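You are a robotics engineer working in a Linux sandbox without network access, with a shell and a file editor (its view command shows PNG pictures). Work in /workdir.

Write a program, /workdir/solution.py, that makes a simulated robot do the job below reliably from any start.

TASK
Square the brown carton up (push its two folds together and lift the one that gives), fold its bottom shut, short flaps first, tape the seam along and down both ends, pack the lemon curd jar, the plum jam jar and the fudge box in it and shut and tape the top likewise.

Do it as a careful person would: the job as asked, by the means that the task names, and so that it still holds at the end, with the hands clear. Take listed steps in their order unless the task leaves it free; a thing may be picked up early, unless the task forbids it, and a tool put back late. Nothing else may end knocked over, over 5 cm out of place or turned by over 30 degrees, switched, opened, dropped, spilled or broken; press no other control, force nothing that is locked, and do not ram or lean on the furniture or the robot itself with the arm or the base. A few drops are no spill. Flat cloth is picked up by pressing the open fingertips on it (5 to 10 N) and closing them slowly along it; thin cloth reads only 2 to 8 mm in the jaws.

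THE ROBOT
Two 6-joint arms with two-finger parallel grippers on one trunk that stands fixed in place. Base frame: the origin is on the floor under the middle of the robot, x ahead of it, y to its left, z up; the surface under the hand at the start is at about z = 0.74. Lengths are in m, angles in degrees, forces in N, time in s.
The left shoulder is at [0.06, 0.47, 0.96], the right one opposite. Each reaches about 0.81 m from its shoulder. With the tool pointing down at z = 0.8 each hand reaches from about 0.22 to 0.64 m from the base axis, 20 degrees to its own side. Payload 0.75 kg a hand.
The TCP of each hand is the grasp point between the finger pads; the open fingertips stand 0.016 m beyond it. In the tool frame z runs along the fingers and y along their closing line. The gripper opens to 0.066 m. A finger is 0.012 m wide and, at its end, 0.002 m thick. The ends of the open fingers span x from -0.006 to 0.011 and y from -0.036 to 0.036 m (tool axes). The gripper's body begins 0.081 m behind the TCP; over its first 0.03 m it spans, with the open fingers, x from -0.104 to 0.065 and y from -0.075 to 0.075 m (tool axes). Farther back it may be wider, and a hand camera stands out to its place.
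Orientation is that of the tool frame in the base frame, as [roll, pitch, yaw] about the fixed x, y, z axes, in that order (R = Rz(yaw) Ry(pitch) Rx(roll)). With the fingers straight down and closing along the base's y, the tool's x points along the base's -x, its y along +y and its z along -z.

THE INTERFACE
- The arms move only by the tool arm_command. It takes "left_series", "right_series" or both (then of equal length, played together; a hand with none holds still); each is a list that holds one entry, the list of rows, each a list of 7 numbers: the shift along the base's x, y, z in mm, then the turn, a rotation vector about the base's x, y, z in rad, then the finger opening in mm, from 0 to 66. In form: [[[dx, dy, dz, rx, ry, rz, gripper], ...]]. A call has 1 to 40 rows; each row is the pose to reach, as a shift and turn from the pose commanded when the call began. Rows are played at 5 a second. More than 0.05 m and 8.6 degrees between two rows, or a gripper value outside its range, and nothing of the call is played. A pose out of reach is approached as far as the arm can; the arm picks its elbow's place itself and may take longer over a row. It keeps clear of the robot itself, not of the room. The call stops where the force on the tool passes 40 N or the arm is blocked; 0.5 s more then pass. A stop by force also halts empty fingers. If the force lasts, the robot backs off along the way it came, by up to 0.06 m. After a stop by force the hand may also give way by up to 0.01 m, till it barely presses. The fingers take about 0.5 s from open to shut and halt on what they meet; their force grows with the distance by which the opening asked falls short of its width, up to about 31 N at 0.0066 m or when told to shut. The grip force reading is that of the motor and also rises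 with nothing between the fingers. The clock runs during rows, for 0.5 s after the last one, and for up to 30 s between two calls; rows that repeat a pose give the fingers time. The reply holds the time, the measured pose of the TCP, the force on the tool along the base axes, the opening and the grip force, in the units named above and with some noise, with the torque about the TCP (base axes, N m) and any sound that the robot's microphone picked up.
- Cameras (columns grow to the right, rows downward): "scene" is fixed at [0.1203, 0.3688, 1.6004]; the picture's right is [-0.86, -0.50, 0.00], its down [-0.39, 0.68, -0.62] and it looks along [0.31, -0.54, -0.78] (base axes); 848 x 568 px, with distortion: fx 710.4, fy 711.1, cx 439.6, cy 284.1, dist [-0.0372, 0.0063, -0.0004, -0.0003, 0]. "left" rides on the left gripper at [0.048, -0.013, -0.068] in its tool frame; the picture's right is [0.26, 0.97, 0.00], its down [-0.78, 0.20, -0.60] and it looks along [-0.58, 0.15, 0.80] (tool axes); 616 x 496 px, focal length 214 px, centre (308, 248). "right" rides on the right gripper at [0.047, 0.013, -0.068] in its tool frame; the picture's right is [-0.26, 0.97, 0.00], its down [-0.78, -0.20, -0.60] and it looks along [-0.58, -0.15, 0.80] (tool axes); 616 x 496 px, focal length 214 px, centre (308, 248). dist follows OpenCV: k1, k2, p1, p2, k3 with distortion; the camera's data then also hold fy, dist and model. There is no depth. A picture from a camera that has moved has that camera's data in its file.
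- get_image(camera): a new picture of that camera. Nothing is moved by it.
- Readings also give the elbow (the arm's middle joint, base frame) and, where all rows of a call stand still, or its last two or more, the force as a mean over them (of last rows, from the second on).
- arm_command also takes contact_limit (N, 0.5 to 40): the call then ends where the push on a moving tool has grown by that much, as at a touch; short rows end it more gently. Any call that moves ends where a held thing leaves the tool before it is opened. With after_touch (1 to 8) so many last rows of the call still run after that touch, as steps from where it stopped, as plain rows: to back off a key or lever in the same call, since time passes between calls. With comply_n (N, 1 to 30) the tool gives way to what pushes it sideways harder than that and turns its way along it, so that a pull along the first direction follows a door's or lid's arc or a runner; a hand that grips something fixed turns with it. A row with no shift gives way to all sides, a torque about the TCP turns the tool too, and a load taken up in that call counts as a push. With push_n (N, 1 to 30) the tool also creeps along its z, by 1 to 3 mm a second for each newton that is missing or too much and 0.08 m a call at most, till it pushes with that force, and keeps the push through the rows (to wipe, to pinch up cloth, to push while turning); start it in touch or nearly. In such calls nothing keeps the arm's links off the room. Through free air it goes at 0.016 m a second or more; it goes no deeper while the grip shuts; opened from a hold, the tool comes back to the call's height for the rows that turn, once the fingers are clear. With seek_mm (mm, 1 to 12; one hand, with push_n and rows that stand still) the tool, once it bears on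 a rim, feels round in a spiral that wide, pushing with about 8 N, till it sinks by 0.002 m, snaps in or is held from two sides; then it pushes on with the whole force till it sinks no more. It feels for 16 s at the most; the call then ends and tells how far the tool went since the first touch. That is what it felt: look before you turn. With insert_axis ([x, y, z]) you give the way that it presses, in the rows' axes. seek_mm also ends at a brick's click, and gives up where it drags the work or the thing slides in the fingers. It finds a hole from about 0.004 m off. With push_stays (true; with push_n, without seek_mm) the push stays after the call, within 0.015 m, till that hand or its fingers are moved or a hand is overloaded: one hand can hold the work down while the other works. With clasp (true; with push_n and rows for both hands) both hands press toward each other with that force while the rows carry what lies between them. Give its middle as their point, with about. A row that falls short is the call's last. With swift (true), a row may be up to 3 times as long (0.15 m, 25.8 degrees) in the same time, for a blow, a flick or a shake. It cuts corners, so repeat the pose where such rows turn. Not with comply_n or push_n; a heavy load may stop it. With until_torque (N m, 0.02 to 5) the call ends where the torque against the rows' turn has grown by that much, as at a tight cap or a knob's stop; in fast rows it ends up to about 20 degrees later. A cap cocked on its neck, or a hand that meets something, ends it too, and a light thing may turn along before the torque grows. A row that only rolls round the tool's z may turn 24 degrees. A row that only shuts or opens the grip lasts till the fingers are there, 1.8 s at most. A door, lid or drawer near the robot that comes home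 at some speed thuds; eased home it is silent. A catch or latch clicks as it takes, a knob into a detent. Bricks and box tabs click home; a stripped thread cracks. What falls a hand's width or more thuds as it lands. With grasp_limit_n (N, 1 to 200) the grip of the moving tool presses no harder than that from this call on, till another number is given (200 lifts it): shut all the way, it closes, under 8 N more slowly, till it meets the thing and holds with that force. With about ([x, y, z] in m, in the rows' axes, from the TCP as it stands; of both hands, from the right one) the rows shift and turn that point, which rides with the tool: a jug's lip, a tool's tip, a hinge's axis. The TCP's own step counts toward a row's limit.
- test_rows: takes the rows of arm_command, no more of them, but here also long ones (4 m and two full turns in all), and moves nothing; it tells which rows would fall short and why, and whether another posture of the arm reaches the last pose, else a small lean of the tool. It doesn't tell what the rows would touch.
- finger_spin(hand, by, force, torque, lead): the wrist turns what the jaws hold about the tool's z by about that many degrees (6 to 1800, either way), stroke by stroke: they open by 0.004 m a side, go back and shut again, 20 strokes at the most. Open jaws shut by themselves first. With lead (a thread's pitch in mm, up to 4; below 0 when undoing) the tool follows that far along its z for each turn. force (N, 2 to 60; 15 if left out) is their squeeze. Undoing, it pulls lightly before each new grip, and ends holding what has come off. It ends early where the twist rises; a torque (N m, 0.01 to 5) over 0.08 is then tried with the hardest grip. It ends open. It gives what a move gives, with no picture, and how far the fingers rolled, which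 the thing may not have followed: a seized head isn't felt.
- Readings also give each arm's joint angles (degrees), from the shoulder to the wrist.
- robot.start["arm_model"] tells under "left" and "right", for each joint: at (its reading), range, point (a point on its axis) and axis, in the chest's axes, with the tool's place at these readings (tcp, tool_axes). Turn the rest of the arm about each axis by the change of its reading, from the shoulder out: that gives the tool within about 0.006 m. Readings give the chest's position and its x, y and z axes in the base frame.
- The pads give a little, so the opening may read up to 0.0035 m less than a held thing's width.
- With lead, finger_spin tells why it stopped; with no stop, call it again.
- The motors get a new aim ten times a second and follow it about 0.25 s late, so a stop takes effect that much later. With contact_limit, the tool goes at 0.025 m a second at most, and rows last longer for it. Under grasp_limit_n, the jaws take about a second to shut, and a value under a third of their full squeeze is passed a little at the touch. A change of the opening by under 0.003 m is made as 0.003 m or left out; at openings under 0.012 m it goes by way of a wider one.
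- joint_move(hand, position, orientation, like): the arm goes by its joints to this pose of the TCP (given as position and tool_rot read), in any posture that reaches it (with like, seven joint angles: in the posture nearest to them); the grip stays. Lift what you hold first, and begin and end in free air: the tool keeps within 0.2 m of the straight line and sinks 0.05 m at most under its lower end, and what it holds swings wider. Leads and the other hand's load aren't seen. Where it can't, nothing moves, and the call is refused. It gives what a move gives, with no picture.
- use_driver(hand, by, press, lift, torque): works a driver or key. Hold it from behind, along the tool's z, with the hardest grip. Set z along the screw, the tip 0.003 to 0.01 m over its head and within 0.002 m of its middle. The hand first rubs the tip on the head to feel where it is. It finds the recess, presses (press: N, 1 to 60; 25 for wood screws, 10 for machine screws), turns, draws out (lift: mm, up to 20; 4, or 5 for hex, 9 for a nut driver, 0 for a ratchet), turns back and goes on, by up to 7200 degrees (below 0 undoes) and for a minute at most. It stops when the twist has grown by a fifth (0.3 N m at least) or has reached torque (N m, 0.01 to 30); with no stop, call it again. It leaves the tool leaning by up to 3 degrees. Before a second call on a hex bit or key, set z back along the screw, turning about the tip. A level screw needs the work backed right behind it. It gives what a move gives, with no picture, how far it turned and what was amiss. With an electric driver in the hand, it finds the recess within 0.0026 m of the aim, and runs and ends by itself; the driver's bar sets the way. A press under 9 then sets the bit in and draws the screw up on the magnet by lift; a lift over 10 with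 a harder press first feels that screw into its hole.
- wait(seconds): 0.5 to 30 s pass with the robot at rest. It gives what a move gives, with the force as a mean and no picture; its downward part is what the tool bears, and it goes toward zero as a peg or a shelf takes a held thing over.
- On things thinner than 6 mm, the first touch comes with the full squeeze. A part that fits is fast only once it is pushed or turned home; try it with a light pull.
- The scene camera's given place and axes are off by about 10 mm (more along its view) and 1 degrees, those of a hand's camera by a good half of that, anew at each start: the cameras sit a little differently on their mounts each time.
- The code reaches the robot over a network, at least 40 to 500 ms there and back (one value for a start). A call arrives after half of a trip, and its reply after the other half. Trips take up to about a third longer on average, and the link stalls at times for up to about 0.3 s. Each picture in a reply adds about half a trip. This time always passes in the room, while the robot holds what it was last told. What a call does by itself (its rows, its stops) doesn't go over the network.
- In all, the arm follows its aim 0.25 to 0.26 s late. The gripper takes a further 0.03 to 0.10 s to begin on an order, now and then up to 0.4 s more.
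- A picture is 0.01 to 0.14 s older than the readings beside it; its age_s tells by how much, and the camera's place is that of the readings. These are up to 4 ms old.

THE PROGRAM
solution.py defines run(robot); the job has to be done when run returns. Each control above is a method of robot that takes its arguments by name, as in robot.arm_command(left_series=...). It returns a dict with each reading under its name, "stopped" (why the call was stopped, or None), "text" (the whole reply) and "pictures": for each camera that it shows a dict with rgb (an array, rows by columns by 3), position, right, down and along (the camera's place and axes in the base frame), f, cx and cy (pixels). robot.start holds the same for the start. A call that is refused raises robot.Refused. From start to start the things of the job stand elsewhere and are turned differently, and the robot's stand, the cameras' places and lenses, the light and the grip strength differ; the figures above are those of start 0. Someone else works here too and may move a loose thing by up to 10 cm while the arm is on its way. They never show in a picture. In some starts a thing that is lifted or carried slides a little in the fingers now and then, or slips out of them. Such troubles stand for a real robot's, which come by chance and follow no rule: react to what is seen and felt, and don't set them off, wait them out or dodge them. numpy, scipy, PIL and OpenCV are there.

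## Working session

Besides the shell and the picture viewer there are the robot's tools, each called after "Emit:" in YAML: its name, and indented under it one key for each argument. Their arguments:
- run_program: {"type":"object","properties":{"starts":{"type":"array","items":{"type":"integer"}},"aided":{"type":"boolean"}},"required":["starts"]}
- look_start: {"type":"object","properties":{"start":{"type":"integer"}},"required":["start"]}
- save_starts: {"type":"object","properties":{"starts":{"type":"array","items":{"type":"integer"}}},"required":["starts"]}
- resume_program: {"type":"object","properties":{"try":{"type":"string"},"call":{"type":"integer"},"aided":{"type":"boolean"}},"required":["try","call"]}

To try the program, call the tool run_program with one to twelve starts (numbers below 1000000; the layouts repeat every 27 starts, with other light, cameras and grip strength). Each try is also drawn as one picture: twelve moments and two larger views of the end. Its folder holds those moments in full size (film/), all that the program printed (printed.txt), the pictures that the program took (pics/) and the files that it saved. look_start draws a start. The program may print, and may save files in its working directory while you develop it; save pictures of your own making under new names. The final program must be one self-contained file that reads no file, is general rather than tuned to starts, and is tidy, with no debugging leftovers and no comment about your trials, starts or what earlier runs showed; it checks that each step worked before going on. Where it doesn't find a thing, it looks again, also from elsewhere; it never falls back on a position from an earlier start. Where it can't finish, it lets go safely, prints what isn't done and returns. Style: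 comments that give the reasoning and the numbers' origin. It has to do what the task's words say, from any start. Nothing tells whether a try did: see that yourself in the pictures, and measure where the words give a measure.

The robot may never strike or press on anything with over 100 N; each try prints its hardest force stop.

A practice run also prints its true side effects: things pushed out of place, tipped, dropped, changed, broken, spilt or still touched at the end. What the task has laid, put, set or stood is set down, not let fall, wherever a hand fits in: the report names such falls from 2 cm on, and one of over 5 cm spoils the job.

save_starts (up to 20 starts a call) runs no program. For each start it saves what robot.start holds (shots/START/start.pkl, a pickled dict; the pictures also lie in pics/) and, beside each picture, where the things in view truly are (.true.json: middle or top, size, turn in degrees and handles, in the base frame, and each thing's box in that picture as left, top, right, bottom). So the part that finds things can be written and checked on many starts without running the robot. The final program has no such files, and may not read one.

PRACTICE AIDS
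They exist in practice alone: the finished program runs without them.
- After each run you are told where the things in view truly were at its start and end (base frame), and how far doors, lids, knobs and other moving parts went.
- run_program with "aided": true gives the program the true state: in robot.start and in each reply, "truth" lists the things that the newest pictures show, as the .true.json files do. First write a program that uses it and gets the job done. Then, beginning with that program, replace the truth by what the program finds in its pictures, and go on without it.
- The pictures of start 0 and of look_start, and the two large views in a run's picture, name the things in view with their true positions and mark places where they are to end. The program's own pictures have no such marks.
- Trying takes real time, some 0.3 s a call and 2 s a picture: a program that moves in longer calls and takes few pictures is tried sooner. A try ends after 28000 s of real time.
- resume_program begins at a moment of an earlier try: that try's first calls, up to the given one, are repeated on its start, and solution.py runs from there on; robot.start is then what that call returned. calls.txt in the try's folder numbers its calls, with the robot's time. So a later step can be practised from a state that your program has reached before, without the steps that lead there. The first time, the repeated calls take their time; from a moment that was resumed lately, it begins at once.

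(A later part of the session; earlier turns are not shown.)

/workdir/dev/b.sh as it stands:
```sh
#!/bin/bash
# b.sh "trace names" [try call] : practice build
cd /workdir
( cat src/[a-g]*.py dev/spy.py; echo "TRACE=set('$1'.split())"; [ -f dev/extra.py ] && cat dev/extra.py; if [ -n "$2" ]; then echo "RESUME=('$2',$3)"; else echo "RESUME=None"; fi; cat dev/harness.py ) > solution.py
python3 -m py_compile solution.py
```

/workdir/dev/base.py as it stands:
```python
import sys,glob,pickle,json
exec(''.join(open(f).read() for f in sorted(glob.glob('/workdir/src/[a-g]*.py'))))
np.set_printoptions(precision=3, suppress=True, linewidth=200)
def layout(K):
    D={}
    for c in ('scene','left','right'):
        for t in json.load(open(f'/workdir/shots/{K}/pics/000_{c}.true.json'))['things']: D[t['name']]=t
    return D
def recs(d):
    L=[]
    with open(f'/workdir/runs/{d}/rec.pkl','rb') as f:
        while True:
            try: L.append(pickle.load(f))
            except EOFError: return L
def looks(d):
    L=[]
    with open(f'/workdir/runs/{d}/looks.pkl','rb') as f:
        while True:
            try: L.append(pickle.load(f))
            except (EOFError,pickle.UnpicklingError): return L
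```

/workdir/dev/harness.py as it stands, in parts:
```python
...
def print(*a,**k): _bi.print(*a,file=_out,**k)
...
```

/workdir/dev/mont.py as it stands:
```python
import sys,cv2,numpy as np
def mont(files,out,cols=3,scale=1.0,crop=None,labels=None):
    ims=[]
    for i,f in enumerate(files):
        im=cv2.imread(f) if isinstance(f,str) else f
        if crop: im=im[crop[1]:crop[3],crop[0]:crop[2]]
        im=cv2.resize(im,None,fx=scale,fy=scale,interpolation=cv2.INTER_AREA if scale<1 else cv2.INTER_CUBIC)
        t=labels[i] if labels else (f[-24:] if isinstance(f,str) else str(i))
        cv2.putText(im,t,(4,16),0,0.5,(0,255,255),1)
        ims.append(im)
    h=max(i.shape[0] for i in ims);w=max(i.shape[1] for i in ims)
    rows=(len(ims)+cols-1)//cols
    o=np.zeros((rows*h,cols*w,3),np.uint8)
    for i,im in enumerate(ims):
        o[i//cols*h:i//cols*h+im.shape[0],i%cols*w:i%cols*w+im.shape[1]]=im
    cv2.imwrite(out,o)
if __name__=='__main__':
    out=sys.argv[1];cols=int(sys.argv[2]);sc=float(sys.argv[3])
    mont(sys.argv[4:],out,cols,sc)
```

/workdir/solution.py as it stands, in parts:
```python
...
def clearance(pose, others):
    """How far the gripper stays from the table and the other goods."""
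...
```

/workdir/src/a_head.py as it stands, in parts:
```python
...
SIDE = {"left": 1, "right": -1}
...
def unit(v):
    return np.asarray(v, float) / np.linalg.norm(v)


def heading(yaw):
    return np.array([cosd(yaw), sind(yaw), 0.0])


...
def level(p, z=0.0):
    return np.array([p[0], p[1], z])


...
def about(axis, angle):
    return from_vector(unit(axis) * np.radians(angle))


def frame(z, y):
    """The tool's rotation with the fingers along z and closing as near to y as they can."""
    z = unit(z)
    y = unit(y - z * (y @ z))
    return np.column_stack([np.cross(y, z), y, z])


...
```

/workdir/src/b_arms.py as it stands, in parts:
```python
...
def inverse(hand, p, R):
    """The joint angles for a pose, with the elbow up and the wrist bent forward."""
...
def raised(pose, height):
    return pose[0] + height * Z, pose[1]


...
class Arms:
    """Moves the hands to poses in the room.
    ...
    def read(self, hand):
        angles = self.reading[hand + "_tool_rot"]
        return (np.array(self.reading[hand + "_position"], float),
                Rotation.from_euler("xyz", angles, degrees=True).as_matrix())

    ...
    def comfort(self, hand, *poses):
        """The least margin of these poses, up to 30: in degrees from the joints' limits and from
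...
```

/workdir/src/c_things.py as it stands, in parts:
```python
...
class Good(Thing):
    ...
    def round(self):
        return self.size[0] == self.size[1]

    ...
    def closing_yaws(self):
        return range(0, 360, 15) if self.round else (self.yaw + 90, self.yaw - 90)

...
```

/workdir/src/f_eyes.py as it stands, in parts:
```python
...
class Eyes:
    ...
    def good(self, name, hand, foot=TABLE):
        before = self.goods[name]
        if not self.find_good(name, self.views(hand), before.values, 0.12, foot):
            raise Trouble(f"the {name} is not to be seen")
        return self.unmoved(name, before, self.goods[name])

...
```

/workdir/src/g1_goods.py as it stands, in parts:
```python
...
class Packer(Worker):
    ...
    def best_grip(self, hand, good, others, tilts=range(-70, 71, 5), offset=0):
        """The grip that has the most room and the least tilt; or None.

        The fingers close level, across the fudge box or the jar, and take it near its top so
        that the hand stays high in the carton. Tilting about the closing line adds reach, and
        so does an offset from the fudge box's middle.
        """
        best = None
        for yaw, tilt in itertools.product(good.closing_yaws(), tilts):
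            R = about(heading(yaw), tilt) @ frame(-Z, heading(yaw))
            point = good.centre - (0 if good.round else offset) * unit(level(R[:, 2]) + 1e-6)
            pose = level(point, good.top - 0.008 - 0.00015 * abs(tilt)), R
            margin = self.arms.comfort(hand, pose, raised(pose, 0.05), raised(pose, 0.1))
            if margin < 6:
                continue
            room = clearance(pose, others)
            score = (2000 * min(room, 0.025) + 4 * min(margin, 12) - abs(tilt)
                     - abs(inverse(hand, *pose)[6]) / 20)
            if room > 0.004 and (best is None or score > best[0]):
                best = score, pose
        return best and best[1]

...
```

```bash
cd /workdir && python3 - <<'E'
exec(open('/workdir/dev/base.py').read())
class A: offsets={h:np.zeros(7) for h in SIDE}; comfort=Arms.comfort
D=layout(8); t=D['fudge box']; good=Good(t['centre'],t['yaw'],t['size']); print(good.centre,good.size)
a=A()
for hand in SIDE:
  for offset in (0,0.015,0.03):
    for yaw, tilt in itertools.product(good.closing_yaws(), range(-70,71,5)):
            R = about(heading(yaw), tilt) @ frame(-Z, heading(yaw))
            point = good.centre - (0 if good.round else offset) * unit(level(R[:, 2]) + 1e-6)
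            pose = level(point, good.top - 0.008 - 0.00015 * abs(tilt)), R
            m=a.comfort(hand,pose,raised(pose,0.05),raised(pose,0.1))
            if m>1: print(hand,offset,round(yaw),tilt,round(m,1),round(clearance(pose,[]),3),np.round(inverse(hand,*pose)))
E
```

```text
[0.601 0.034 0.757] [0.09  0.05  0.035]
right 0.015 -58 55 1.7 -0.024 [  46.   68.    0.   50.  -58.   14. -115.]
right 0.015 -58 60 1.7 -0.037 [ 47.  68.   0.  53. -94.  13. -78.]
right 0.015 -58 65 1.1 -0.049 [  47.   69.    0.   56. -123.   16.  -50.]
right 0.015 -238 -65 1.1 -0.01 [  47.   69.    0.   56. -123.   16.  130.]
right 0.015 -238 -60 1.7 -0.002 [ 47.  68.   0.  53. -94.  13. 102.]
right 0.015 -238 -55 1.7 0.006 [ 46.  68.   0.  50. -58.  14.  65.]
right 0.03 -58 40 1.2 0.016 [  46.   69.    0.   40.  -17.   33. -155.]
right 0.03 -58 45 3.5 0.002 [  46.   66.    0.   48.  -26.   24. -146.]
right 0.03 -58 50 4.8 -0.011 [  47.   65.    0.   53.  -43.   16. -129.]
right 0.03 -58 55 4.6 -0.024 [ 47.  65.   0.  57. -74.  13. -98.]
right 0.03 -58 60 4.9 -0.037 [  47.   65.    0.   60. -109.   14.  -62.]
right 0.03 -58 65 4.0 -0.049 [  47.   66.    0.   62. -131.   19.  -40.]
right 0.03 -58 70 2.6 -0.061 [  47.   67.    0.   63. -143.   25.  -29.]
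right 0.03 -238 -70 2.6 -0.018 [  47.   67.    0.   63. -143.   25.  151.]
right 0.03 -238 -65 4.0 -0.01 [  47.   66.    0.   62. -131.   19.  140.]
right 0.03 -238 -60 4.9 -0.002 [  47.   65.    0.   60. -109.   14.  118.]
right 0.03 -238 -55 4.6 0.006 [ 47.  65.   0.  57. -74.  13.  82.]
right 0.03 -238 -50 4.8 0.014 [ 47.  65.   0.  53. -43.  16.  51.]
right 0.03 -238 -45 3.5 0.017 [ 46.  66.   0.  48. -26.  24.  34.]
right 0.03 -238 -40 1.2 0.02 [ 46.  69.   0.  40. -17.  33.  25.]
```

```bash
cd /workdir && python3 - <<'E'
p='src/g1_goods.py'; s=open(p).read()
s=s.replace('''            if margin < 6:
                continue
            room''','''            if margin < 6 - 150 * offset:
                continue
            room''')
s=s.replace("so does an offset from the fudge box's middle.","so does an offset from the fudge box's middle; for that last resort less margin will do.")
open(p,'w').write(s)
E
DRY=v python3 dev/dry.py 8 && bash dev/b.sh "$(cat dev/tr)" && ls runs | tail -3
```

```text
<8 right first jar off 0.000 tilt 15 to [ 0.36 -0.91]>
<8 right second jar off 0.000 tilt 40 to [ 0.47 -0.8 ]>
<8 right fudge box off 0.030 tilt 45 to [ 0.36 -0.8 ]>
8 583 271; 
r pick:1050<move_good:1088 [('8', 4)]
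r pick:1052<move_good:1088 [('8', 4)]
072_start11
072_start4
072_start8
```

Emit:
run_program:
  starts: [4,11,0,8]
  aided: true

```text
start 4: the program ran to its end; ended at 255 s after 160 calls; force stops 0; side effects: none; picture: runs/073_start4/film.png
truly, at the start (base frame, m): brown carton middle [0.341, -0.131, 0.742], turned -44.0 degrees; lemon curd jar middle [0.315, 0.182, 0.772], turned -136.0 degrees; brown carton inside top [0.312, -0.161, 0.818], turned -44.0 degrees; plum jam jar middle [0.387, 0.087, 0.772], turned 77.0 degrees; fudge box middle [0.463, 0.229, 0.757], turned 36.0 degrees; brown carton left wall middle [0.319, -0.11, 0.748], turned to 2.0 degrees (shut 90.0, open 0.0); brown carton left bottom flap middle [0.262, -0.169, 0.748], turned to 0.0 degrees (shut 90.0, open 0.0); brown carton left top flap middle [0.377, -0.051, 0.748], turned to 0.0 degrees (shut 90.0, open 0.0); brown carton front bottom flap middle [0.281, -0.193, 0.742], turned to 0.0 degrees (shut 90.0, open 0.0); brown carton front top flap middle [0.401, -0.069, 0.742], turned to 0.0 degrees (shut 90.0, open 0.0); brown carton back wall middle [0.449, -0.235, 0.751], turned to 178.0 degrees (shut 90.0, open 0.0); brown carton back bottom flap middle [0.389, -0.297, 0.751], turned to 0.0 degrees (shut 90.0, open 0.0); brown carton back top flap middle [0.509, -0.173, 0.751], turned to 0.0 degrees (shut 90.0, open 0.0); red tape gun middle [0.422, -0.47, 0.769], turned 20.0 degrees
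truly, at the end (base frame, m): brown carton inside top [0.327, -0.016, 0.818], turned -60.0 degrees; fudge box middle [0.357, -0.663, 0.757], turned -119.0 degrees; brown carton back wall middle [0.438, -0.126, 0.751], turned to 178.0 degrees (shut 90.0, open 0.0); brown carton back bottom flap middle [0.363, -0.168, 0.751], turned to 0.0 degrees (shut 90.0, open 0.0); brown carton front bottom flap middle [0.288, -0.038, 0.742], turned to 0.1 degrees (shut 90.0, open 0.0); brown carton left wall middle [0.349, 0.031, 0.748], turned to 2.0 degrees (shut 90.0, open 0.0); brown carton right wall middle [0.453, -0.152, 0.744], turned to 2.0 degrees (shut 90.0, open 0.0); brown carton left bottom flap middle [0.277, -0.01, 0.748], turned to 0.0 degrees (shut 90.0, open 0.0); brown carton right bottom flap middle [0.381, -0.192, 0.744], turned to 0.0 degrees (shut 90.0, open 0.0); brown carton back top flap middle [0.513, -0.083, 0.751], turned to 0.0 degrees (shut 90.0, open 0.0); brown carton front top flap middle [0.439, 0.047, 0.742], turned to 0.1 degrees (shut 90.0, open 0.0); brown carton left top flap middle [0.42, 0.072, 0.748], turned to 0.0 degrees (shut 90.0, open 0.0); brown carton right top flap middle [0.524, -0.111, 0.744], turned to -0.0 degrees (shut 90.0, open 0.0); red tape gun middle [0.422, -0.47, 0.769], turned 20.0 degrees; carton leaflet middle [0.764, -0.245, 0.873], turned -98.0 degrees
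truly, parts that move: brown carton left wall turns from 90 (shut) to 0 (open) degrees: 2 at the start, 2 to 2 on the way, 2 at the end; brown carton left bottom flap turns from 90 (shut) to 0 (open) degrees: 0 at the start, 0 to 0 on the way, 0 at the end; brown carton left top flap turns from 90 (shut) to 0 (open) degrees: 0 at the start, 0 to 0 on the way, 0 at the end; brown carton front bottom flap turns from 90 (shut) to 0 (open) degrees: 0 at the start, 0 to 0.1 on the way, 0.1 at the end; brown carton front top flap turns from 90 (shut) to 0 (open) degrees: 0 at the start, 0 to 0.1 on the way, 0.1 at the end; brown carton back wall turns from 90 (shut) to 0 (open) degrees: 178 at the start, 178 to 178 on the way, 178 at the end; brown carton back bottom flap turns from 90 (shut) to 0 (open) degrees: 0 at the start, 0 to 0 on the way, 0 at the end; brown carton back top flap turns from 90 (shut) to 0 (open) degrees: 0 at the start, 0 to 0 on the way, 0 at the end
<run_path>.Trouble: the carton is not where it was

start 11: the program ran to its end; ended at 317 s after 198 calls; force stops 0; side effects: gift carton back bottom is still touched; gift carton front bottom is still touched; gift gun is still touched; picture: runs/073_start11/film.png
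truly, at the start (base frame, m): brown carton middle [0.494, -0.057, 0.742], turned -88.0 degrees; lemon curd jar middle [0.336, 0.157, 0.772], turned 67.0 degrees; brown carton inside top [0.452, -0.058, 0.818], turned -88.0 degrees; plum jam jar middle [0.69, 0.217, 0.772], turned 40.0 degrees; fudge box middle [0.558, 0.223, 0.757], turned 90.0 degrees; brown carton left bottom flap middle [0.411, -0.029, 0.748], turned to 0.0 degrees (shut 90.0, open 0.0); brown carton front bottom flap middle [0.408, -0.06, 0.742], turned to 0.0 degrees (shut 90.0, open 0.0); brown carton back bottom flap middle [0.413, -0.209, 0.751], turned to 0.0 degrees (shut 90.0, open 0.0); brown carton left wall middle [0.493, -0.027, 0.748], turned to 2.0 degrees (shut 90.0, open 0.0); brown carton right bottom flap middle [0.418, -0.239, 0.744], turned to -0.0 degrees (shut 90.0, open 0.0); brown carton back wall middle [0.499, -0.207, 0.751], turned to 178.0 degrees (shut 90.0, open 0.0); brown carton left top flap middle [0.576, -0.024, 0.748], turned to 0.0 degrees (shut 90.0, open 0.0); brown carton right wall middle [0.5, -0.237, 0.744], turned to 2.0 degrees (shut 90.0, open 0.0); brown carton front top flap middle [0.581, -0.054, 0.742], turned to 0.0 degrees (shut 90.0, open 0.0); brown carton back top flap middle [0.586, -0.204, 0.751], turned to 0.0 degrees (shut 90.0, open 0.0)
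truly, at the end (base frame, m): brown carton middle [0.356, -0.149, 0.864], turned -20.0 degrees; lemon curd jar middle [0.363, -0.791, 0.772], turned -97.0 degrees; brown carton inside top [0.382, -0.077, 0.906], turned -20.0 degrees; plum jam jar middle [0.364, -0.681, 0.772], turned -80.0 degrees; fudge box middle [0.475, -0.683, 0.757], turned -59.0 degrees; brown carton left bottom flap middle [0.32, -0.056, 0.905], turned to 95.0 degrees (shut 90.0, open 0.0); brown carton back bottom flap middle [0.401, -0.042, 0.912], turned to 90.4 degrees (shut 90.0, open 0.0); brown carton front bottom flap middle [0.369, -0.113, 0.912], turned to 90.5 degrees (shut 90.0, open 0.0); red tape gun middle [0.412, -0.077, 1.072], turned -19.0 degrees; brown carton left wall middle [0.285, -0.041, 0.864], turned to 87.6 degrees (shut 90.0, open 0.0); brown carton back wall middle [0.414, -0.006, 0.864], turned to 92.4 degrees (shut 90.0, open 0.0); brown carton right bottom flap middle [0.45, -0.1, 0.907], turned to 91.6 degrees (shut 90.0, open 0.0); brown carton left top flap middle [0.285, -0.041, 0.781], turned to 0.0 degrees (shut 90.0, open 0.0); brown carton right wall middle [0.486, -0.114, 0.864], turned to 87.6 degrees (shut 90.0, open 0.0); brown carton front top flap middle [0.356, -0.149, 0.778], turned to 0.1 degrees (shut 90.0, open 0.0); brown carton right top flap middle [0.486, -0.114, 0.781], turned to -0.0 degrees (shut 90.0, open 0.0)
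truly, parts that move: brown carton left bottom flap turns from 90 (shut) to 0 (open) degrees: 0 at the start, 0 to 169.5 on the way, 95 at the end; brown carton front bottom flap turns from 90 (shut) to 0 (open) degrees: 0 at the start, -2.4 to 90.5 on the way, 90.5 at the end; brown carton back bottom flap turns from 90 (shut) to 0 (open) degrees: 0 at the start, 0 to 90.4 on the way, 90.4 at the end; brown carton left wall turns from 90 (shut) to 0 (open) degrees: 2 at the start, 2 to 135 on the way, 87.6 at the end; brown carton right bottom flap turns from 90 (shut) to 0 (open) degrees: -0 at the start, -0 to 165.6 on the way, 91.6 at the end; brown carton back wall turns from 90 (shut) to 0 (open) degrees: 178 at the start, 45 to 178 on the way, 92.4 at the end; brown carton left top flap turns from 90 (shut) to 0 (open) degrees: 0 at the start, 0 to 0 on the way, 0 at the end; brown carton right wall turns from 90 (shut) to 0 (open) degrees: 2 at the start, 2 to 135 on the way, 87.6 at the end
<run_path>.Trouble: the tape did not take

start 0: the program ran to its end; ended at 27 s after 18 calls; force stops 0; side effects: none; picture: runs/073_start0/film.png
truly, at the start (base frame, m): brown carton middle [0.396, -0.131, 0.742], turned -110.0 degrees; lemon curd jar middle [0.314, 0.042, 0.772], turned 162.0 degrees; brown carton inside top [0.356, -0.117, 0.818], turned -110.0 degrees; plum jam jar middle [0.558, 0.129, 0.772], turned -64.0 degrees; fudge box middle [0.434, 0.211, 0.757], turned -163.0 degrees; brown carton left bottom flap middle [0.329, -0.075, 0.748], turned to 0.0 degrees (shut 90.0, open 0.0); brown carton left wall middle [0.406, -0.103, 0.748], turned to 2.0 degrees (shut 90.0, open 0.0); brown carton front bottom flap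 middle [0.315, -0.102, 0.742], turned to 0.0 degrees (shut 90.0, open 0.0); brown carton back bottom flap middle [0.264, -0.243, 0.751], turned to 0.0 degrees (shut 90.0, open 0.0); brown carton back wall middle [0.345, -0.272, 0.751], turned to 178.0 degrees (shut 90.0, open 0.0); brown carton left top flap middle [0.484, -0.131, 0.748], turned to 0.0 degrees (shut 90.0, open 0.0); brown carton front top flap middle [0.477, -0.16, 0.742], turned to 0.0 degrees (shut 90.0, open 0.0); brown carton back top flap middle [0.426, -0.301, 0.751], turned to 0.0 degrees (shut 90.0, open 0.0)
truly, at the end (base frame, m): brown carton middle [0.396, -0.131, 0.742], turned -110.0 degrees; lemon curd jar middle [0.312, 0.033, 0.772], turned 164.0 degrees; brown carton inside top [0.357, -0.117, 0.818], turned -110.0 degrees; plum jam jar middle [0.558, 0.129, 0.772], turned -64.0 degrees; fudge box middle [0.434, 0.211, 0.757], turned -163.0 degrees; brown carton left bottom flap middle [0.329, -0.075, 0.748], turned to 0.0 degrees (shut 90.0, open 0.0); brown carton front bottom flap middle [0.315, -0.102, 0.742], turned to 0.0 degrees (shut 90.0, open 0.0); brown carton left wall middle [0.406, -0.103, 0.748], turned to 2.0 degrees (shut 90.0, open 0.0); brown carton left top flap middle [0.484, -0.131, 0.748], turned to 0.0 degrees (shut 90.0, open 0.0); brown carton front top flap middle [0.477, -0.161, 0.742], turned to 0.0 degrees (shut 90.0, open 0.0); brown carton back bottom flap middle [0.264, -0.243, 0.751], turned to 0.0 degrees (shut 90.0, open 0.0); brown carton back wall middle [0.345, -0.272, 0.751], turned to 178.0 degrees (shut 90.0, open 0.0); brown carton back top flap middle [0.426, -0.302, 0.751], turned to 0.0 degrees (shut 90.0, open 0.0)
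truly, parts that move: brown carton left bottom flap turns from 90 (shut) to 0 (open) degrees: 0 at the start, 0 to 0 on the way, 0 at the end; brown carton left wall turns from 90 (shut) to 0 (open) degrees: 2 at the start, 2 to 2 on the way, 2 at the end; brown carton front bottom flap turns from 90 (shut) to 0 (open) degrees: 0 at the start, 0 to 0 on the way, 0 at the end; brown carton back bottom flap turns from 90 (shut) to 0 (open) degrees: 0 at the start, 0 to 0 on the way, 0 at the end; brown carton back wall turns from 90 (shut) to 0 (open) degrees: 178 at the start, 178 to 178 on the way, 178 at the end; brown carton left top flap turns from 90 (shut) to 0 (open) degrees: 0 at the start, 0 to 0 on the way, 0 at the end; brown carton front top flap turns from 90 (shut) to 0 (open) degrees: 0 at the start, 0 to 0 on the way, 0 at the end; brown carton back top flap turns from 90 (shut) to 0 (open) degrees: 0 at the start, 0 to 0 on the way, 0 at the end
<run_path>.Trouble: the right hand cannot reach [0.32 0.04 1.03]

start 8: the program ran to its end; ended at 361 s after 205 calls; force stops 0; side effects: gift carton back bottom is still touched; gift carton front bottom is still touched; gift gun is still touched; picture: runs/073_start8/film.png
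truly, at the start (base frame, m): brown carton middle [0.401, -0.157, 0.742], turned -90.0 degrees; lemon curd jar middle [0.433, 0.02, 0.772], turned -168.0 degrees; brown carton inside top [0.359, -0.157, 0.818], turned -90.0 degrees; plum jam jar middle [0.432, 0.107, 0.772], turned 180.0 degrees; fudge box middle [0.601, 0.034, 0.757], turned -148.0 degrees; brown carton back bottom flap middle [0.314, -0.307, 0.751], turned to 0.0 degrees (shut 90.0, open 0.0); brown carton back wall middle [0.401, -0.307, 0.751], turned to 178.0 degrees (shut 90.0, open 0.0); brown carton left bottom flap middle [0.318, -0.127, 0.748], turned to 0.0 degrees (shut 90.0, open 0.0); brown carton left wall middle [0.401, -0.127, 0.748], turned to 2.0 degrees (shut 90.0, open 0.0); brown carton front bottom flap middle [0.314, -0.157, 0.742], turned to 0.0 degrees (shut 90.0, open 0.0); brown carton right bottom flap middle [0.318, -0.337, 0.744], turned to -0.0 degrees (shut 90.0, open 0.0); brown carton right wall middle [0.401, -0.338, 0.744], turned to 2.0 degrees (shut 90.0, open 0.0); brown carton back top flap middle [0.487, -0.307, 0.751], turned to 0.0 degrees (shut 90.0, open 0.0); brown carton left top flap middle [0.483, -0.127, 0.748], turned to 0.0 degrees (shut 90.0, open 0.0); brown carton front top flap middle [0.487, -0.158, 0.742], turned to 0.0 degrees (shut 90.0, open 0.0); brown carton right top flap middle [0.483, -0.338, 0.744], turned to -0.0 degrees (shut 90.0, open 0.0)
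truly, at the end (base frame, m): brown carton middle [0.378, -0.157, 0.864], turned -20.0 degrees; lemon curd jar middle [0.362, -0.857, 0.772], turned 87.0 degrees; brown carton inside top [0.404, -0.085, 0.906], turned -20.0 degrees; plum jam jar middle [0.47, -0.752, 0.772], turned 135.0 degrees; fudge box middle [0.361, -0.751, 0.757], turned 60.0 degrees; brown carton left bottom flap middle [0.341, -0.062, 0.903], turned to 97.8 degrees (shut 90.0, open 0.0); brown carton back bottom flap middle [0.421, -0.05, 0.912], turned to 90.6 degrees (shut 90.0, open 0.0); brown carton front bottom flap middle [0.391, -0.121, 0.912], turned to 90.6 degrees (shut 90.0, open 0.0); red tape gun middle [0.434, -0.081, 1.073], turned -20.0 degrees; brown carton left wall middle [0.306, -0.048, 0.864], turned to 88.6 degrees (shut 90.0, open 0.0); brown carton back wall middle [0.435, -0.014, 0.864], turned to 91.4 degrees (shut 90.0, open 0.0); brown carton right bottom flap middle [0.471, -0.109, 0.903], turned to 97.3 degrees (shut 90.0, open 0.0); brown carton left top flap middle [0.306, -0.048, 0.781], turned to 0.1 degrees (shut 90.0, open 0.0); brown carton right wall middle [0.506, -0.123, 0.864], turned to 88.6 degrees (shut 90.0, open 0.0); brown carton front top flap middle [0.378, -0.157, 0.778], turned to -0.3 degrees (shut 90.0, open 0.0); brown carton right top flap middle [0.506, -0.123, 0.781], turned to 0.1 degrees (shut 90.0, open 0.0)
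truly, parts that move: brown carton back bottom flap turns from 90 (shut) to 0 (open) degrees: 0 at the start, -0.9 to 90.6 on the way, 90.6 at the end; brown carton back wall turns from 90 (shut) to 0 (open) degrees: 178 at the start, 45 to 178 on the way, 91.4 at the end; brown carton left bottom flap turns from 90 (shut) to 0 (open) degrees: 0 at the start, -0.1 to 167.4 on the way, 97.8 at the end; brown carton left wall turns from 90 (shut) to 0 (open) degrees: 2 at the start, 2 to 135 on the way, 88.6 at the end; brown carton front bottom flap turns from 90 (shut) to 0 (open) degrees: 0 at the start, -1.7 to 90.7 on the way, 90.6 at the end; brown carton right bottom flap turns from 90 (shut) to 0 (open) degrees: -0 at the start, -0 to 168.2 on the way, 97.3 at the end; brown carton right wall turns from 90 (shut) to 0 (open) degrees: 2 at the start, 2 to 135 on the way, 88.6 at the end; brown carton back top flap turns from 90 (shut) to 0 (open) degrees: 0 at the start, -0.9 to 7.7 on the way, 1.2 at the end
<run_path>.Trouble: the tape did not take
```

```bash
cd /workdir && cut -c1-170 runs/073_start4/out.txt | head -130
```

```text
[6] look carton flat lrlrlr s0.93 u27 [  0.4    -0.184 -44.329] d[ 5 -1] -0.3 ang [2 0 0 0 0] | C[0.341, -0.131, 0.742] y-44 t0 
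[6] look gun  lrlrlr s0.90 u11 [ 0.425 -0.463 19.339] d[3 7] -1 tilt 0 z 0.769
[6] look good fudge box lrlrlr s0.98 u6 [ 0.468  0.23  36.277] d[5 1] 0 tilt 0 z 0.757
[6] look good first jar lrlrlr s0.94 u6 [0.394 0.089 0.   ] d[7 2] 0 tilt 0 z 0.772
[6] look good second jar lrlrlr s0.93 u5 [0.318 0.185 0.   ] d[3 3] 0 tilt 0 z 0.772
[9] look good first jar r s0.83 u2 [0.392 0.09  0.   ] d[5 3] 0 tilt 0 z 0.772
[11] look good first jar r s0.83 u0 [0.393 0.089 0.   ] d[6 2] 0 tilt 0 z 0.772
[24] look good first jar r s0.83 u1 [  0.364  -0.771 -75.   ] d[9 2] 0 tilt 0 z 0.772
[26] look good second jar r s0.83 u0 [0.32  0.186 0.   ] d[5 4] 0 tilt 0 z 0.772
[28] look good second jar r s0.84 u1 [0.321 0.186 0.   ] d[6 4] 0 tilt 0 z 0.772
[40] look good second jar r s0.83 u0 [  0.471  -0.662 -30.   ] d[8 7] 0 tilt 0 z 0.772
[42] look good fudge box l s0.92 u3 [ 0.466  0.23  35.914] d[3 1] -0 tilt 0 z 0.757
[44] look good fudge box l s0.91 u1 [ 0.466  0.229 35.931] d[3 0] -0 tilt 0 z 0.757
[58] look good fudge box l s0.91 u0 [ 0.329  0.081 15.147] d[ 2 -1] 0 tilt 0 z 0.757
[61] look good fudge box r s0.91 u0 [ 0.332  0.08  14.68 ] d[ 5 -2] -0 tilt 0 z 0.757
[63] look good fudge box r s0.92 u0 [ 0.332  0.079 14.702] d[ 5 -3] -0 tilt 0 z 0.757
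[77] look good fudge box r s0.87 u0 [   0.356   -0.661 -119.276] d[-1  2] -0 tilt 0 z 0.757
[78] slide_flat:1189 r [ 398 -189  889] e[-3 -4  3] F[-6 -5 -1] w66  C[0.341, -0.131, 0.742] y-44 t0 lw=2 
[79] look carton flat r s0.93 u1 [  0.395  -0.185 -44.348] d[ 0 -2] -0.3 ang [2 0 0 0 0] | C[0.341, -0.131, 0.742] y-44 t0 lw=2 
[80] slide_flat:1192 r [ 396 -188  788] e[ 0 -1  7] F[1 0 3] w66  C[0.341, -0.131, 0.742] y-44 t0 lw=2 
[81] slide_flat:1193 r [ 393 -190  769] e[ 2  1 13] F[ 0 -1 15] w65  C[0.341, -0.131, 0.742] y-44 t0 lw=2 
[82] slide_flat:1196 r [405 -74 769] e[ 15 -10  15] F[ -4 -10  16] w66  C[0.365, 0.013, 0.742] y-60 t0 lw=2 
[83] slide_flat:1199 r [403 -77 892] e[ -2  -4 -16] F[ 1  1 -5] w66  C[0.364, 0.011, 0.742] y-60 t0 lw=2 
[84] look carton flat r s0.91 u9 [  0.401  -0.057 -60.83 ] d[ 0 -3] -0.8 ang [2 0 0 0 0] | C[0.364, 0.011, 0.742] y-60 t0 lw=2 
Trouble: the carton is not where it was
[95] look carton flat lrlrlr s0.98 u8 [  0.404  -0.053 -59.496] d[3 1] 0.8 ang [2 0 0 0 0] | lw=2 
[95] look gun  lrlrlr s0.91 u10 [ 0.423 -0.466 19.734] 
[95] look good fudge box lrlrlr s0.97 u5 [   0.359   -0.661 -118.482] d[2 2] 1 tilt 0 z 0.757
[95] look good first jar lrlrlr s0.91 u4 [  0.36   -0.774 -75.   ] d[ 5 -1] 0 tilt 0 z 0.772
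[95] look good second jar lrlrlr s0.94 u4 [  0.476  -0.672 -30.   ] d[13 -3] 0 tilt 0 z 0.772
[96] make_way:965 l [ 301  419 1045] e[ 1 -1  5] F[5 0 3] w66  
[97] slide_flat:1189 r [398 -56 887] e[-5 -2  0] F[-6 -8  0] w66  lw=2 
[98] look carton flat r s0.95 u2 [  0.403  -0.056 -60.712] d[ 2 -2] -0.5 ang [2 0 0 0 0] | lw=2 
[99] slide_flat:1192 r [400 -57 786] e[-1 -1  4] F[1 2 3] w66  lw=2 
[100] slide_flat:1193 r [398 -60 769] e[ 2  3 19] F[-2 -4 20] w65  lw=2 
[101] slide_flat:1196 r [384 -60 769] e[-11  18  21] F[-9 -4 19] w66  lw=2 
[102] slide_flat:1199 r [381 -63 893] e[ -2  -3 -16] F[ 1  0 -4] w66  lw=2 
[103] look carton flat r s0.92 u9 [  0.404  -0.057 -61.066] 
Trouble: the carton is not where it was
[114] look carton flat lrlrlr s0.98 u4 [  0.407  -0.056 -59.679] d[6 0] 0.9 ang [2 0 0 0 0] | lw=2 
[114] look gun  lrlrlr s0.91 u11 [ 0.425 -0.467 19.726] 
[114] look good fudge box lrlrlr s0.97 u5 [   0.36    -0.664 -118.393] d[ 3 -1] 1 tilt 0 z 0.757
[114] look good first jar lrlrlr s0.92 u4 [  0.362  -0.777 -75.   ] d[ 7 -4] 0 tilt 0 z 0.772
[114] look good second jar lrlrlr s0.94 u4 [  0.478  -0.675 -30.   ] d[15 -6] 0 tilt 0 z 0.772
[115] make_way:965 l [ 301  418 1044] e[ 1 -2  4] F[ 4 -2  3] w66  
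[116] slide_flat:1189 r [401 -59 886] e[-4 -2 -1] F[-6 -7  0] w66  lw=2 
[117] look carton flat r s0.95 u2 [  0.404  -0.057 -60.773] d[3 0] -0.1 ang [2 0 0 0 0] | lw=2 
[118] slide_flat:1192 r [403 -59 786] e[ 0 -2  5] F[1 1 2] w66  lw=2 
[119] slide_flat:1193 r [401 -62 769] e[ 4  2 19] F[-2 -3 19] w65  lw=2 
[120] slide_flat:1196 r [387 -63 770] e[-6 16 21] F[-8 -4 19] w66  lw=2 
[121] slide_flat:1199 r [384 -65 895] e[ -2  -3 -15] F[ 1  1 -4] w66  lw=2 
[122] look carton flat r s0.92 u9 [  0.405  -0.058 -61.027] 
Trouble: the carton is not where it was
[133] look carton flat lrlrlr s0.98 u5 [  0.408  -0.059 -59.686] d[ 7 -1] 0.7 ang [2 0 0 0 0] | lw=2 
[133] look gun  lrlrlr s0.91 u12 [ 0.426 -0.468 19.657] 
[133] look good fudge box lrlrlr s0.97 u5 [   0.36    -0.665 -118.401] d[ 3 -2] 1 tilt 0 z 0.757
[133] look good first jar lrlrlr s0.93 u4 [  0.362  -0.778 -75.   ] d[ 7 -5] 0 tilt 0 z 0.772
[133] look good second jar lrlrlr s0.94 u4 [  0.477  -0.676 -30.   ] d[14 -7] 0 tilt 0 z 0.772
[134] make_way:965 l [ 300  419 1045] e[ 0 -1  5] F[5 0 3] w66  
[135] slide_flat:1189 r [402 -62 887] e[-4 -2  0] F[-6 -8  0] w66  lw=2 
[136] look carton flat r s0.96 u2 [  0.404  -0.059 -60.887] d[ 3 -1] -0.5 ang [2 0 0 0 0] | lw=2 
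[137] slide_flat:1192 r [403 -62 787] e[ 0 -3  5] F[2 0 3] w66  lw=2 
[138] slide_flat:1193 r [400 -65 769] e[ 3  2 19] F[-4 -6 20] w65  lw=2 
[139] slide_flat:1196 r [386 -65 770] e[-7 15 21] F[-6 -1 20] w65  lw=2 
[140] slide_flat:1199 r [384 -68 894] e[ -2  -3 -15] F[ 1  0 -4] w66  lw=2 
[141] look carton flat r s0.92 u9 [  0.405  -0.059 -61.09 ] 
Trouble: the carton is not where it was
[152] look carton flat lrlrlr s0.98 u6 [  0.409  -0.061 -59.863] d[ 8 -2] 0.5 ang [2 0 0 0 0] | lw=2 
[152] look gun  lrlrlr s0.91 u13 [ 0.426 -0.468 19.651] 
[152] look good fudge box lrlrlr s0.97 u4 [   0.36    -0.664 -118.697] d[ 3 -1] 0 tilt 0 z 0.757
[152] look good first jar lrlrlr s0.92 u4 [  0.362  -0.778 -75.   ] d[ 7 -5] 0 tilt 0 z 0.772
[152] look good second jar lrlrlr s0.94 u4 [  0.478  -0.676 -30.   ] d[15 -7] 0 tilt 0 z 0.772
[153] make_way:965 l [ 302  419 1045] e[ 1 -1  5] F[ 5 -1  4] w66  
[154] slide_flat:1189 r [402 -63 887] e[-5 -2  0] F[-6 -7  1] w66  lw=2 
[155] look carton flat r s0.95 u2 [  0.404  -0.061 -60.707] d[ 3 -1] -0.3 ang [2 0 0 0 0] | lw=2 
[156] slide_flat:1192 r [403 -63 785] e[ 0 -2  4] F[2 2 2] w66  lw=2 
[157] slide_flat:1193 r [400 -66 769] e[ 3  1 18] F[-3 -6 19] w65  lw=2 
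[158] slide_flat:1196 r [386 -66 769] e[-7 13 21] F[-10  -7  21] w65  lw=2 
[159] slide_flat:1199 r [383 -70 894] e[ -2  -4 -15] F[ 0  0 -5] w66  lw=2 
[160] look carton flat r s0.92 u9 [  0.405  -0.06  -61.076] 
Trouble: the carton is not where it was
Traceback (most recent call last):
  File "solution.py", line 1909, in run
    try: _run(REC)
         ~~~~^^^^^
  File "solution.py", line 1752, in run
    Job(robot).work()
    ~~~~~~~~~~~~~~~^^
  File "solution.py", line 1740, in work
    self.step()
    ~~~~~~~~~^^
  File "solution.py", line 1720, in step
    {"flat": self.open_carton, "lying": self.former.stand_bottom_up, "bottom up": self.taper.crease_bottom,
    ~~~~~~~~~~~~~~~~~~~~~~~~~~~~~~~~~~~~~~~~~~~~~~~~~~~~~~~~~~~~~~~~~~~~~~~~~~~~~~~~~~~~~~~~~~~~~~~~~~~~~~~
  File "solution.py", line 1703, in open_carton
    self.former.slide_flat()
    ~~~~~~~~~~~~~~~~~~~~~~^^
  File "solution.py", line 1201, in slide_flat
    eyes.box("flat", "right")
    ~~~~~~~~^^^^^^^^^^^^^^^^^
  File "solution.py", line 887, in box
    return self.unmoved("carton", before, self.carton)
           ~~~~~~~~~~~~^^^^^^^^^^^^^^^^^^^^^^^^^^^^^^^
  File "solution.py", line 874, in unmoved
    raise Trouble(f"the {name} is not where it was")
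<run_path>.Trouble: the carton is not where it was

END False 254.5 {'left': array([-0.637,  0.221,  0.   ,  0.176,  0.963, -0.573,  0.481]), 'right': array([ 0.007,  0.022,  0.   , -0.388,  0.02 , -1.142, -0.825])}
```

```bash
cd /workdir && cut -c1-200 runs/073_start0/out.txt
```

```text
[6] look carton flat lrlrlr s0.97 u16 [   0.374   -0.196 -109.404] d[4 5] 0.6 ang [1 0 0 0 0] | C[0.396, -0.131, 0.742] y-110 t0 lw=2 
[6] look gun  lrlrlr s0.93 u11 [  0.506  -0.496 -11.723] d[ 4 14] 0 tilt 0 z 0.769
[6] look good fudge box lrlrlr s0.84 u10 [ 0.438  0.215 17.664] d[4 4] 1 tilt 0 z 0.757
[6] look good first jar lrlrlr s0.91 u27 [0.567 0.126 0.   ] d[ 9 -3] 0 tilt 0 z 0.772
[6] look good second jar lrlrlr s0.94 u4 [0.315 0.043 0.   ] d[1 1] 0 tilt 0 z 0.772
[9] look good second jar r s0.82 u4 [0.322 0.042 0.   ] d[8 0] 0 tilt 0 z 0.772
[11] look good second jar r s0.83 u0 [0.324 0.042 0.   ] d[10  0] 0 tilt 0 z 0.772
[16] TROUBLE in ['pick', 'move_good', 'clear_goods'] 1055 stopped in row 6 (right hand): the held thing left the tool; the commanded pose is now the measured one
Trouble: stopped in row 6 (right hand): the held thing left the tool; the commanded pose is now the measured one
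Traceback (most recent call last):
  File "solution.py", line 1740, in work
    self.step()
    ~~~~~~~~~^^
  File "solution.py", line 1720, in step
    {"flat": self.open_carton, "lying": self.former.stand_bottom_up, "bottom up": self.taper.crease_bottom,
    ~~~~~~~~~~~~~~~~~~~~~~~~~~~~~~~~~~~~~~~~~~~~~~~~~~~~~~~~~~~~~~~~~~~~~~~~~~~~~~~~~~~~~~~~~~~~~~~~~~~~~~~
  File "solution.py", line 1702, in open_carton
    self.packer.clear_goods()
    ~~~~~~~~~~~~~~~~~~~~~~~^^
  File "solution.py", line 1129, in clear_goods
    self.move_good(*plan)
    ~~~~~~~~~~~~~~^^^^^^^
  File "solution.py", line 1088, in move_good
    pose = self.pick(hand, name, pose)
  File "solution.py", line 1055, in pick
    arms.shift(0.1, **{hand: 0.1 * Z})
    ~~~~~~~~~~^^^^^^^^^^^^^^^^^^^^^^^^
  File "solution.py", line 301, in shift
    self.go(speed, **{hand: (self.aim(hand)[0] + shift, self.aim(hand)[1])
    ~~~~~~~^^^^^^^^^^^^^^^^^^^^^^^^^^^^^^^^^^^^^^^^^^^^^^^^^^^^^^^^^^^^^^^
  File "solution.py", line 250, in go
    self.play({hand: way[first:first + 40] for hand, way in rows.items()})
    ~~~~~~~~~^^^^^^^^^^^^^^^^^^^^^^^^^^^^^^^^^^^^^^^^^^^^^^^^^^^^^^^^^^^^^
  File "solution.py", line 1835, in _traced
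    try: _play(s,rows,**kw)
         ~~~~~^^^^^^^^^^^^^
  File "solution.py", line 272, in play
    raise Trouble(stop or "a pose was out of reach")
<run_path>.Trouble: stopped in row 6 (right hand): the held thing left the tool; the commanded pose is now the measured one

During handling of the above exception, another exception occurred:

Traceback (most recent call last):
  File "solution.py", line 1909, in run
    try: _run(REC)
         ~~~~^^^^^
  File "solution.py", line 1752, in run
    Job(robot).work()
    ~~~~~~~~~~~~~~~^^
  File "solution.py", line 1746, in work
    self.let_go()
    ~~~~~~~~~~~^^
  File "solution.py", line 1732, in let_go
    arms.rise(CLEAR + 0.04)
    ~~~~~~~~~^^^^^^^^^^^^^^
  File "solution.py", line 307, in rise
    self.shift(**{hand: gap * Z for hand, gap in gaps.items() if gap > 0.005})
    ~~~~~~~~~~^^^^^^^^^^^^^^^^^^^^^^^^^^^^^^^^^^^^^^^^^^^^^^^^^^^^^^^^^^^^^^^^
  File "solution.py", line 301, in shift
    self.go(speed, **{hand: (self.aim(hand)[0] + shift, self.aim(hand)[1])
    ~~~~~~~^^^^^^^^^^^^^^^^^^^^^^^^^^^^^^^^^^^^^^^^^^^^^^^^^^^^^^^^^^^^^^^
  File "solution.py", line 240, in go
    p1, R1 = self.as_read(hand, goal)
             ~~~~~~~~~~~~^^^^^^^^^^^^
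  File "solution.py", line 199, in as_read
    return forward(hand, inverse(hand, pose[0] - shift, turn.T @ pose[1]) - self.offsets[hand])
                         ~~~~~~~^^^^^^^^^^^^^^^^^^^^^^^^^^^^^^^^^^^^^^^^^
  File "solution.py", line 119, in inverse
    raise Trouble(f"the {hand} hand cannot reach {np.round(p, 2)}")
<run_path>.Trouble: the right hand cannot reach [0.32 0.04 1.03]

END False 27.0 {'left': array([-0.353, -0.821,  0.   , -0.114,  2.426,  0.412, -0.433]), 'right': array([-1.451, -1.536,  0.   ,  0.732,  2.676, -0.103,  1.863])}
```

```bash
cd /workdir && ls runs/073_start0 runs/073_start0/fit runs/073_start0/pics | head -60 && cat runs/073_start0/calls.txt && python3 - <<'E'
exec(open('/workdir/dev/base.py').read())
L=recs('073_start0')
for i in range(9,len(L)):
    n,k,r=L[i]
    print(i,n,{a:b for a,b in k.items() if 'series' not in a},r.get('right_position'),r.get('right_tool_rot'),r.get('right_gripper_width'),r.get('right_finger_force'),r.get('right_joint angles'),[ (t['centre'],t['tilt']) for t in r.get('truth',[]) if t['name']=='lemon curd jar'],list(r.get('pictures',{})))
print(L[16][2]['text'])
E
```

```text
runs/073_start0:
calls.txt
film
film.png
fit
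out.txt
pics
printed.txt
rec.pkl
solution.py

runs/073_start0/fit:
006_carton_flat.jpg
006_good_firstjar.jpg
006_good_fudgebox.jpg
006_good_secondjar.jpg
006_gun_.jpg
009_good_secondjar.jpg
011_good_secondjar.jpg

runs/073_start0/pics:
000_left.json
000_left.png
000_right.json
000_right.png
000_scene.json
000_scene.png
002_left.json
002_left.png
003_right.json
003_right.png
005_left.json
005_left.png
006_right.json
006_right.png
011_right.json
011_right.png
014_right.json
014_right.png
1 2.3 s arm_command
2 2.6 s get_image
3 2.8 s get_image
4 4.7 s arm_command
5 4.8 s get_image
6 5.1 s get_image
7 12.0 s arm_command
8 15.4 s arm_command
9 15.6 s get_image
10 17.2 s arm_command
11 17.3 s get_image
12 18.4 s arm_command
13 19.2 s arm_command
14 20.4 s arm_command
15 21.8 s arm_command
16 24.2 s arm_command
17 25.8 s arm_command
18 27.0 s arm_command
9 get_image {'camera': 'right'} None None None None None [([0.314, 0.042, 0.772], 0)] ['right']
10 arm_command {} [0.3153, 0.0434, 0.8237] [-178.0, 3.7, -115.7] 0.0661 0.1 [64.3, 51.2, 0.0, 54.0, -2.2, 71.1, 0.7] [([0.314, 0.042, 0.772], 0)] []
11 get_image {'camera': 'right'} None None None None None [([0.314, 0.042, 0.772], 0)] ['right']
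12 arm_command {} [0.3176, 0.0435, 0.8177] [-177.9, 3.8, -115.8] 0.0661 0.1 [64.1, 51.8, 0.0, 54.1, -2.2, 70.4, 0.5] [([0.314, 0.042, 0.772], 0)] []
13 arm_command {} [0.3184, 0.0437, 0.8156] [-177.9, 3.8, -115.7] 0.0661 0.1 [64.0, 52.2, 0.0, 53.7, -2.2, 70.4, 0.5] [([0.314, 0.042, 0.772], 0)] []
14 arm_command {} [0.3191, 0.0445, 0.7851] [-177.9, 4.1, -115.6] 0.0661 0.0 [64.0, 54.6, 0.0, 55.0, -2.3, 66.3, 0.5] [([0.314, 0.042, 0.772], 0)] []
15 arm_command {'grasp_limit_n': 200} [0.3192, 0.0439, 0.7835] [-177.9, 4.0, -115.6] 0.0514 31.6 [64.0, 54.8, 0.0, 55.0, -2.2, 66.3, 0.4] [([0.315, 0.041, 0.772], 0)] []
16 arm_command {} [0.3192, 0.0429, 0.8608] [-178.0, 1.8, -116.3] 0.0 21.5 [63.9, 51.3, 0.0, 46.6, -2.1, 80.4, 0.5] [([0.312, 0.033, 0.772], 0)] []
17 arm_command {} [0.319, 0.0422, 0.8601] [-177.9, 1.6, -116.3] 0.0661 0.1 [63.9, 51.3, 0.0, 46.7, -2.2, 80.5, 0.5] [([0.312, 0.033, 0.772], 0)] []
18 arm_command {} [0.3177, 0.0402, 0.8839] [-177.8, 0.2, -116.3] 0.0661 0.1 [63.9, 51.4, 0.0, 41.9, -2.2, 86.6, 0.3] [([0.312, 0.033, 0.772], 0)] []
time: 24.2
left_position: [0.3034, 0.4245, 1.0407]
left_tool_rot: [177.9, -0.3, 179.7]
left_wrist_force: [-1.3, 0.1, -0.8]
left_moment: [-0.07, -0.11, 0.02]
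left_gripper_width: 0.0661
left_finger_force: 0.0
left_joint angles: [12.2, -20.5, 0.0, 114.6, -2.0, 86.6, 12.0]
left_elbow: [0.0119, 0.48, 1.2619]
right_position: [0.3192, 0.0429, 0.8608]
right_tool_rot: [-178.0, 1.8, -116.3]
right_wrist_force: [-0.4, -1.9, -0.2]
right_moment: [0.1, -0.12, 0.0]
right_gripper_width: 0.0
right_finger_force: 21.5
right_joint angles: [63.9, 51.3, 0.0, 46.6, -2.1, 80.4, 0.5]
right_elbow: [0.1789, -0.2262, 1.101]
right joints allow a turn about the tool's z of: [170.0, -170.0]
chest position: [0.0002, -0.0001, 0.9599]
chest axes: [[1.0, 0.0, 0.0], [0.0, 1.0, 0.0], [0.0, 0.0, 1.0]]
stopped in row 6 (right hand): the held thing left the tool; the commanded pose is now the measured one
```

View /workdir/runs/073_start0/film.png

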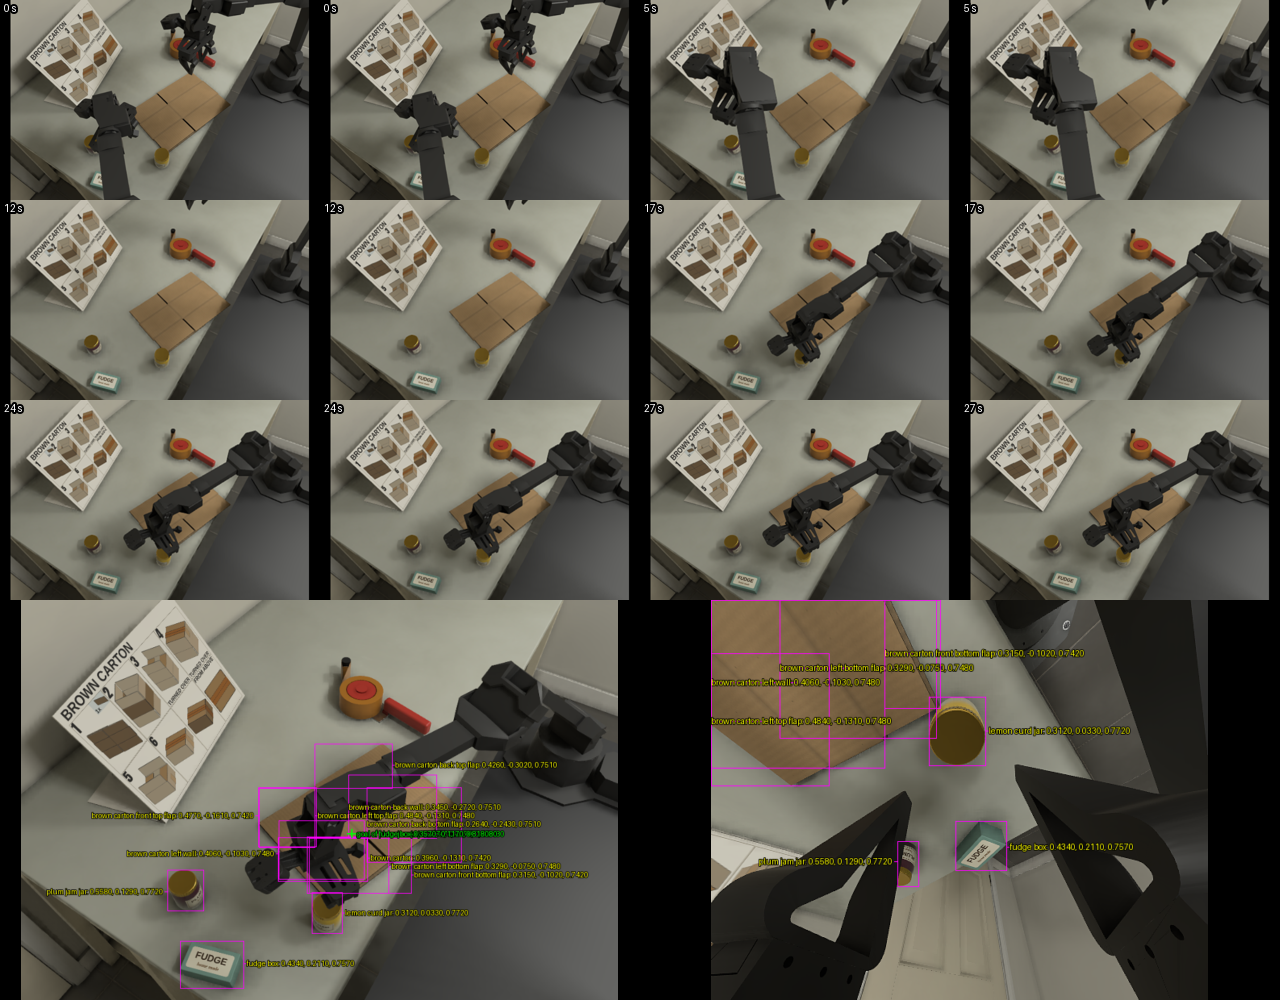

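```bash
cd /workdir && python3 dev/mont.py 2>&1 | head -3; python3 - <<'E'
import cv2,numpy as np
a=[cv2.imread(f'/workdir/runs/073_start0/fit/{n}_good_secondjar.jpg') for n in('009','011')]
cv2.imwrite('/workdir/v/a.png',np.hstack(a))
E
```

```text
Traceback (most recent call last):
  File "/workdir/dev/mont.py", line 18, in <module>
    out=sys.argv[1];cols=int(sys.argv[2]);sc=float(sys.argv[3])
```

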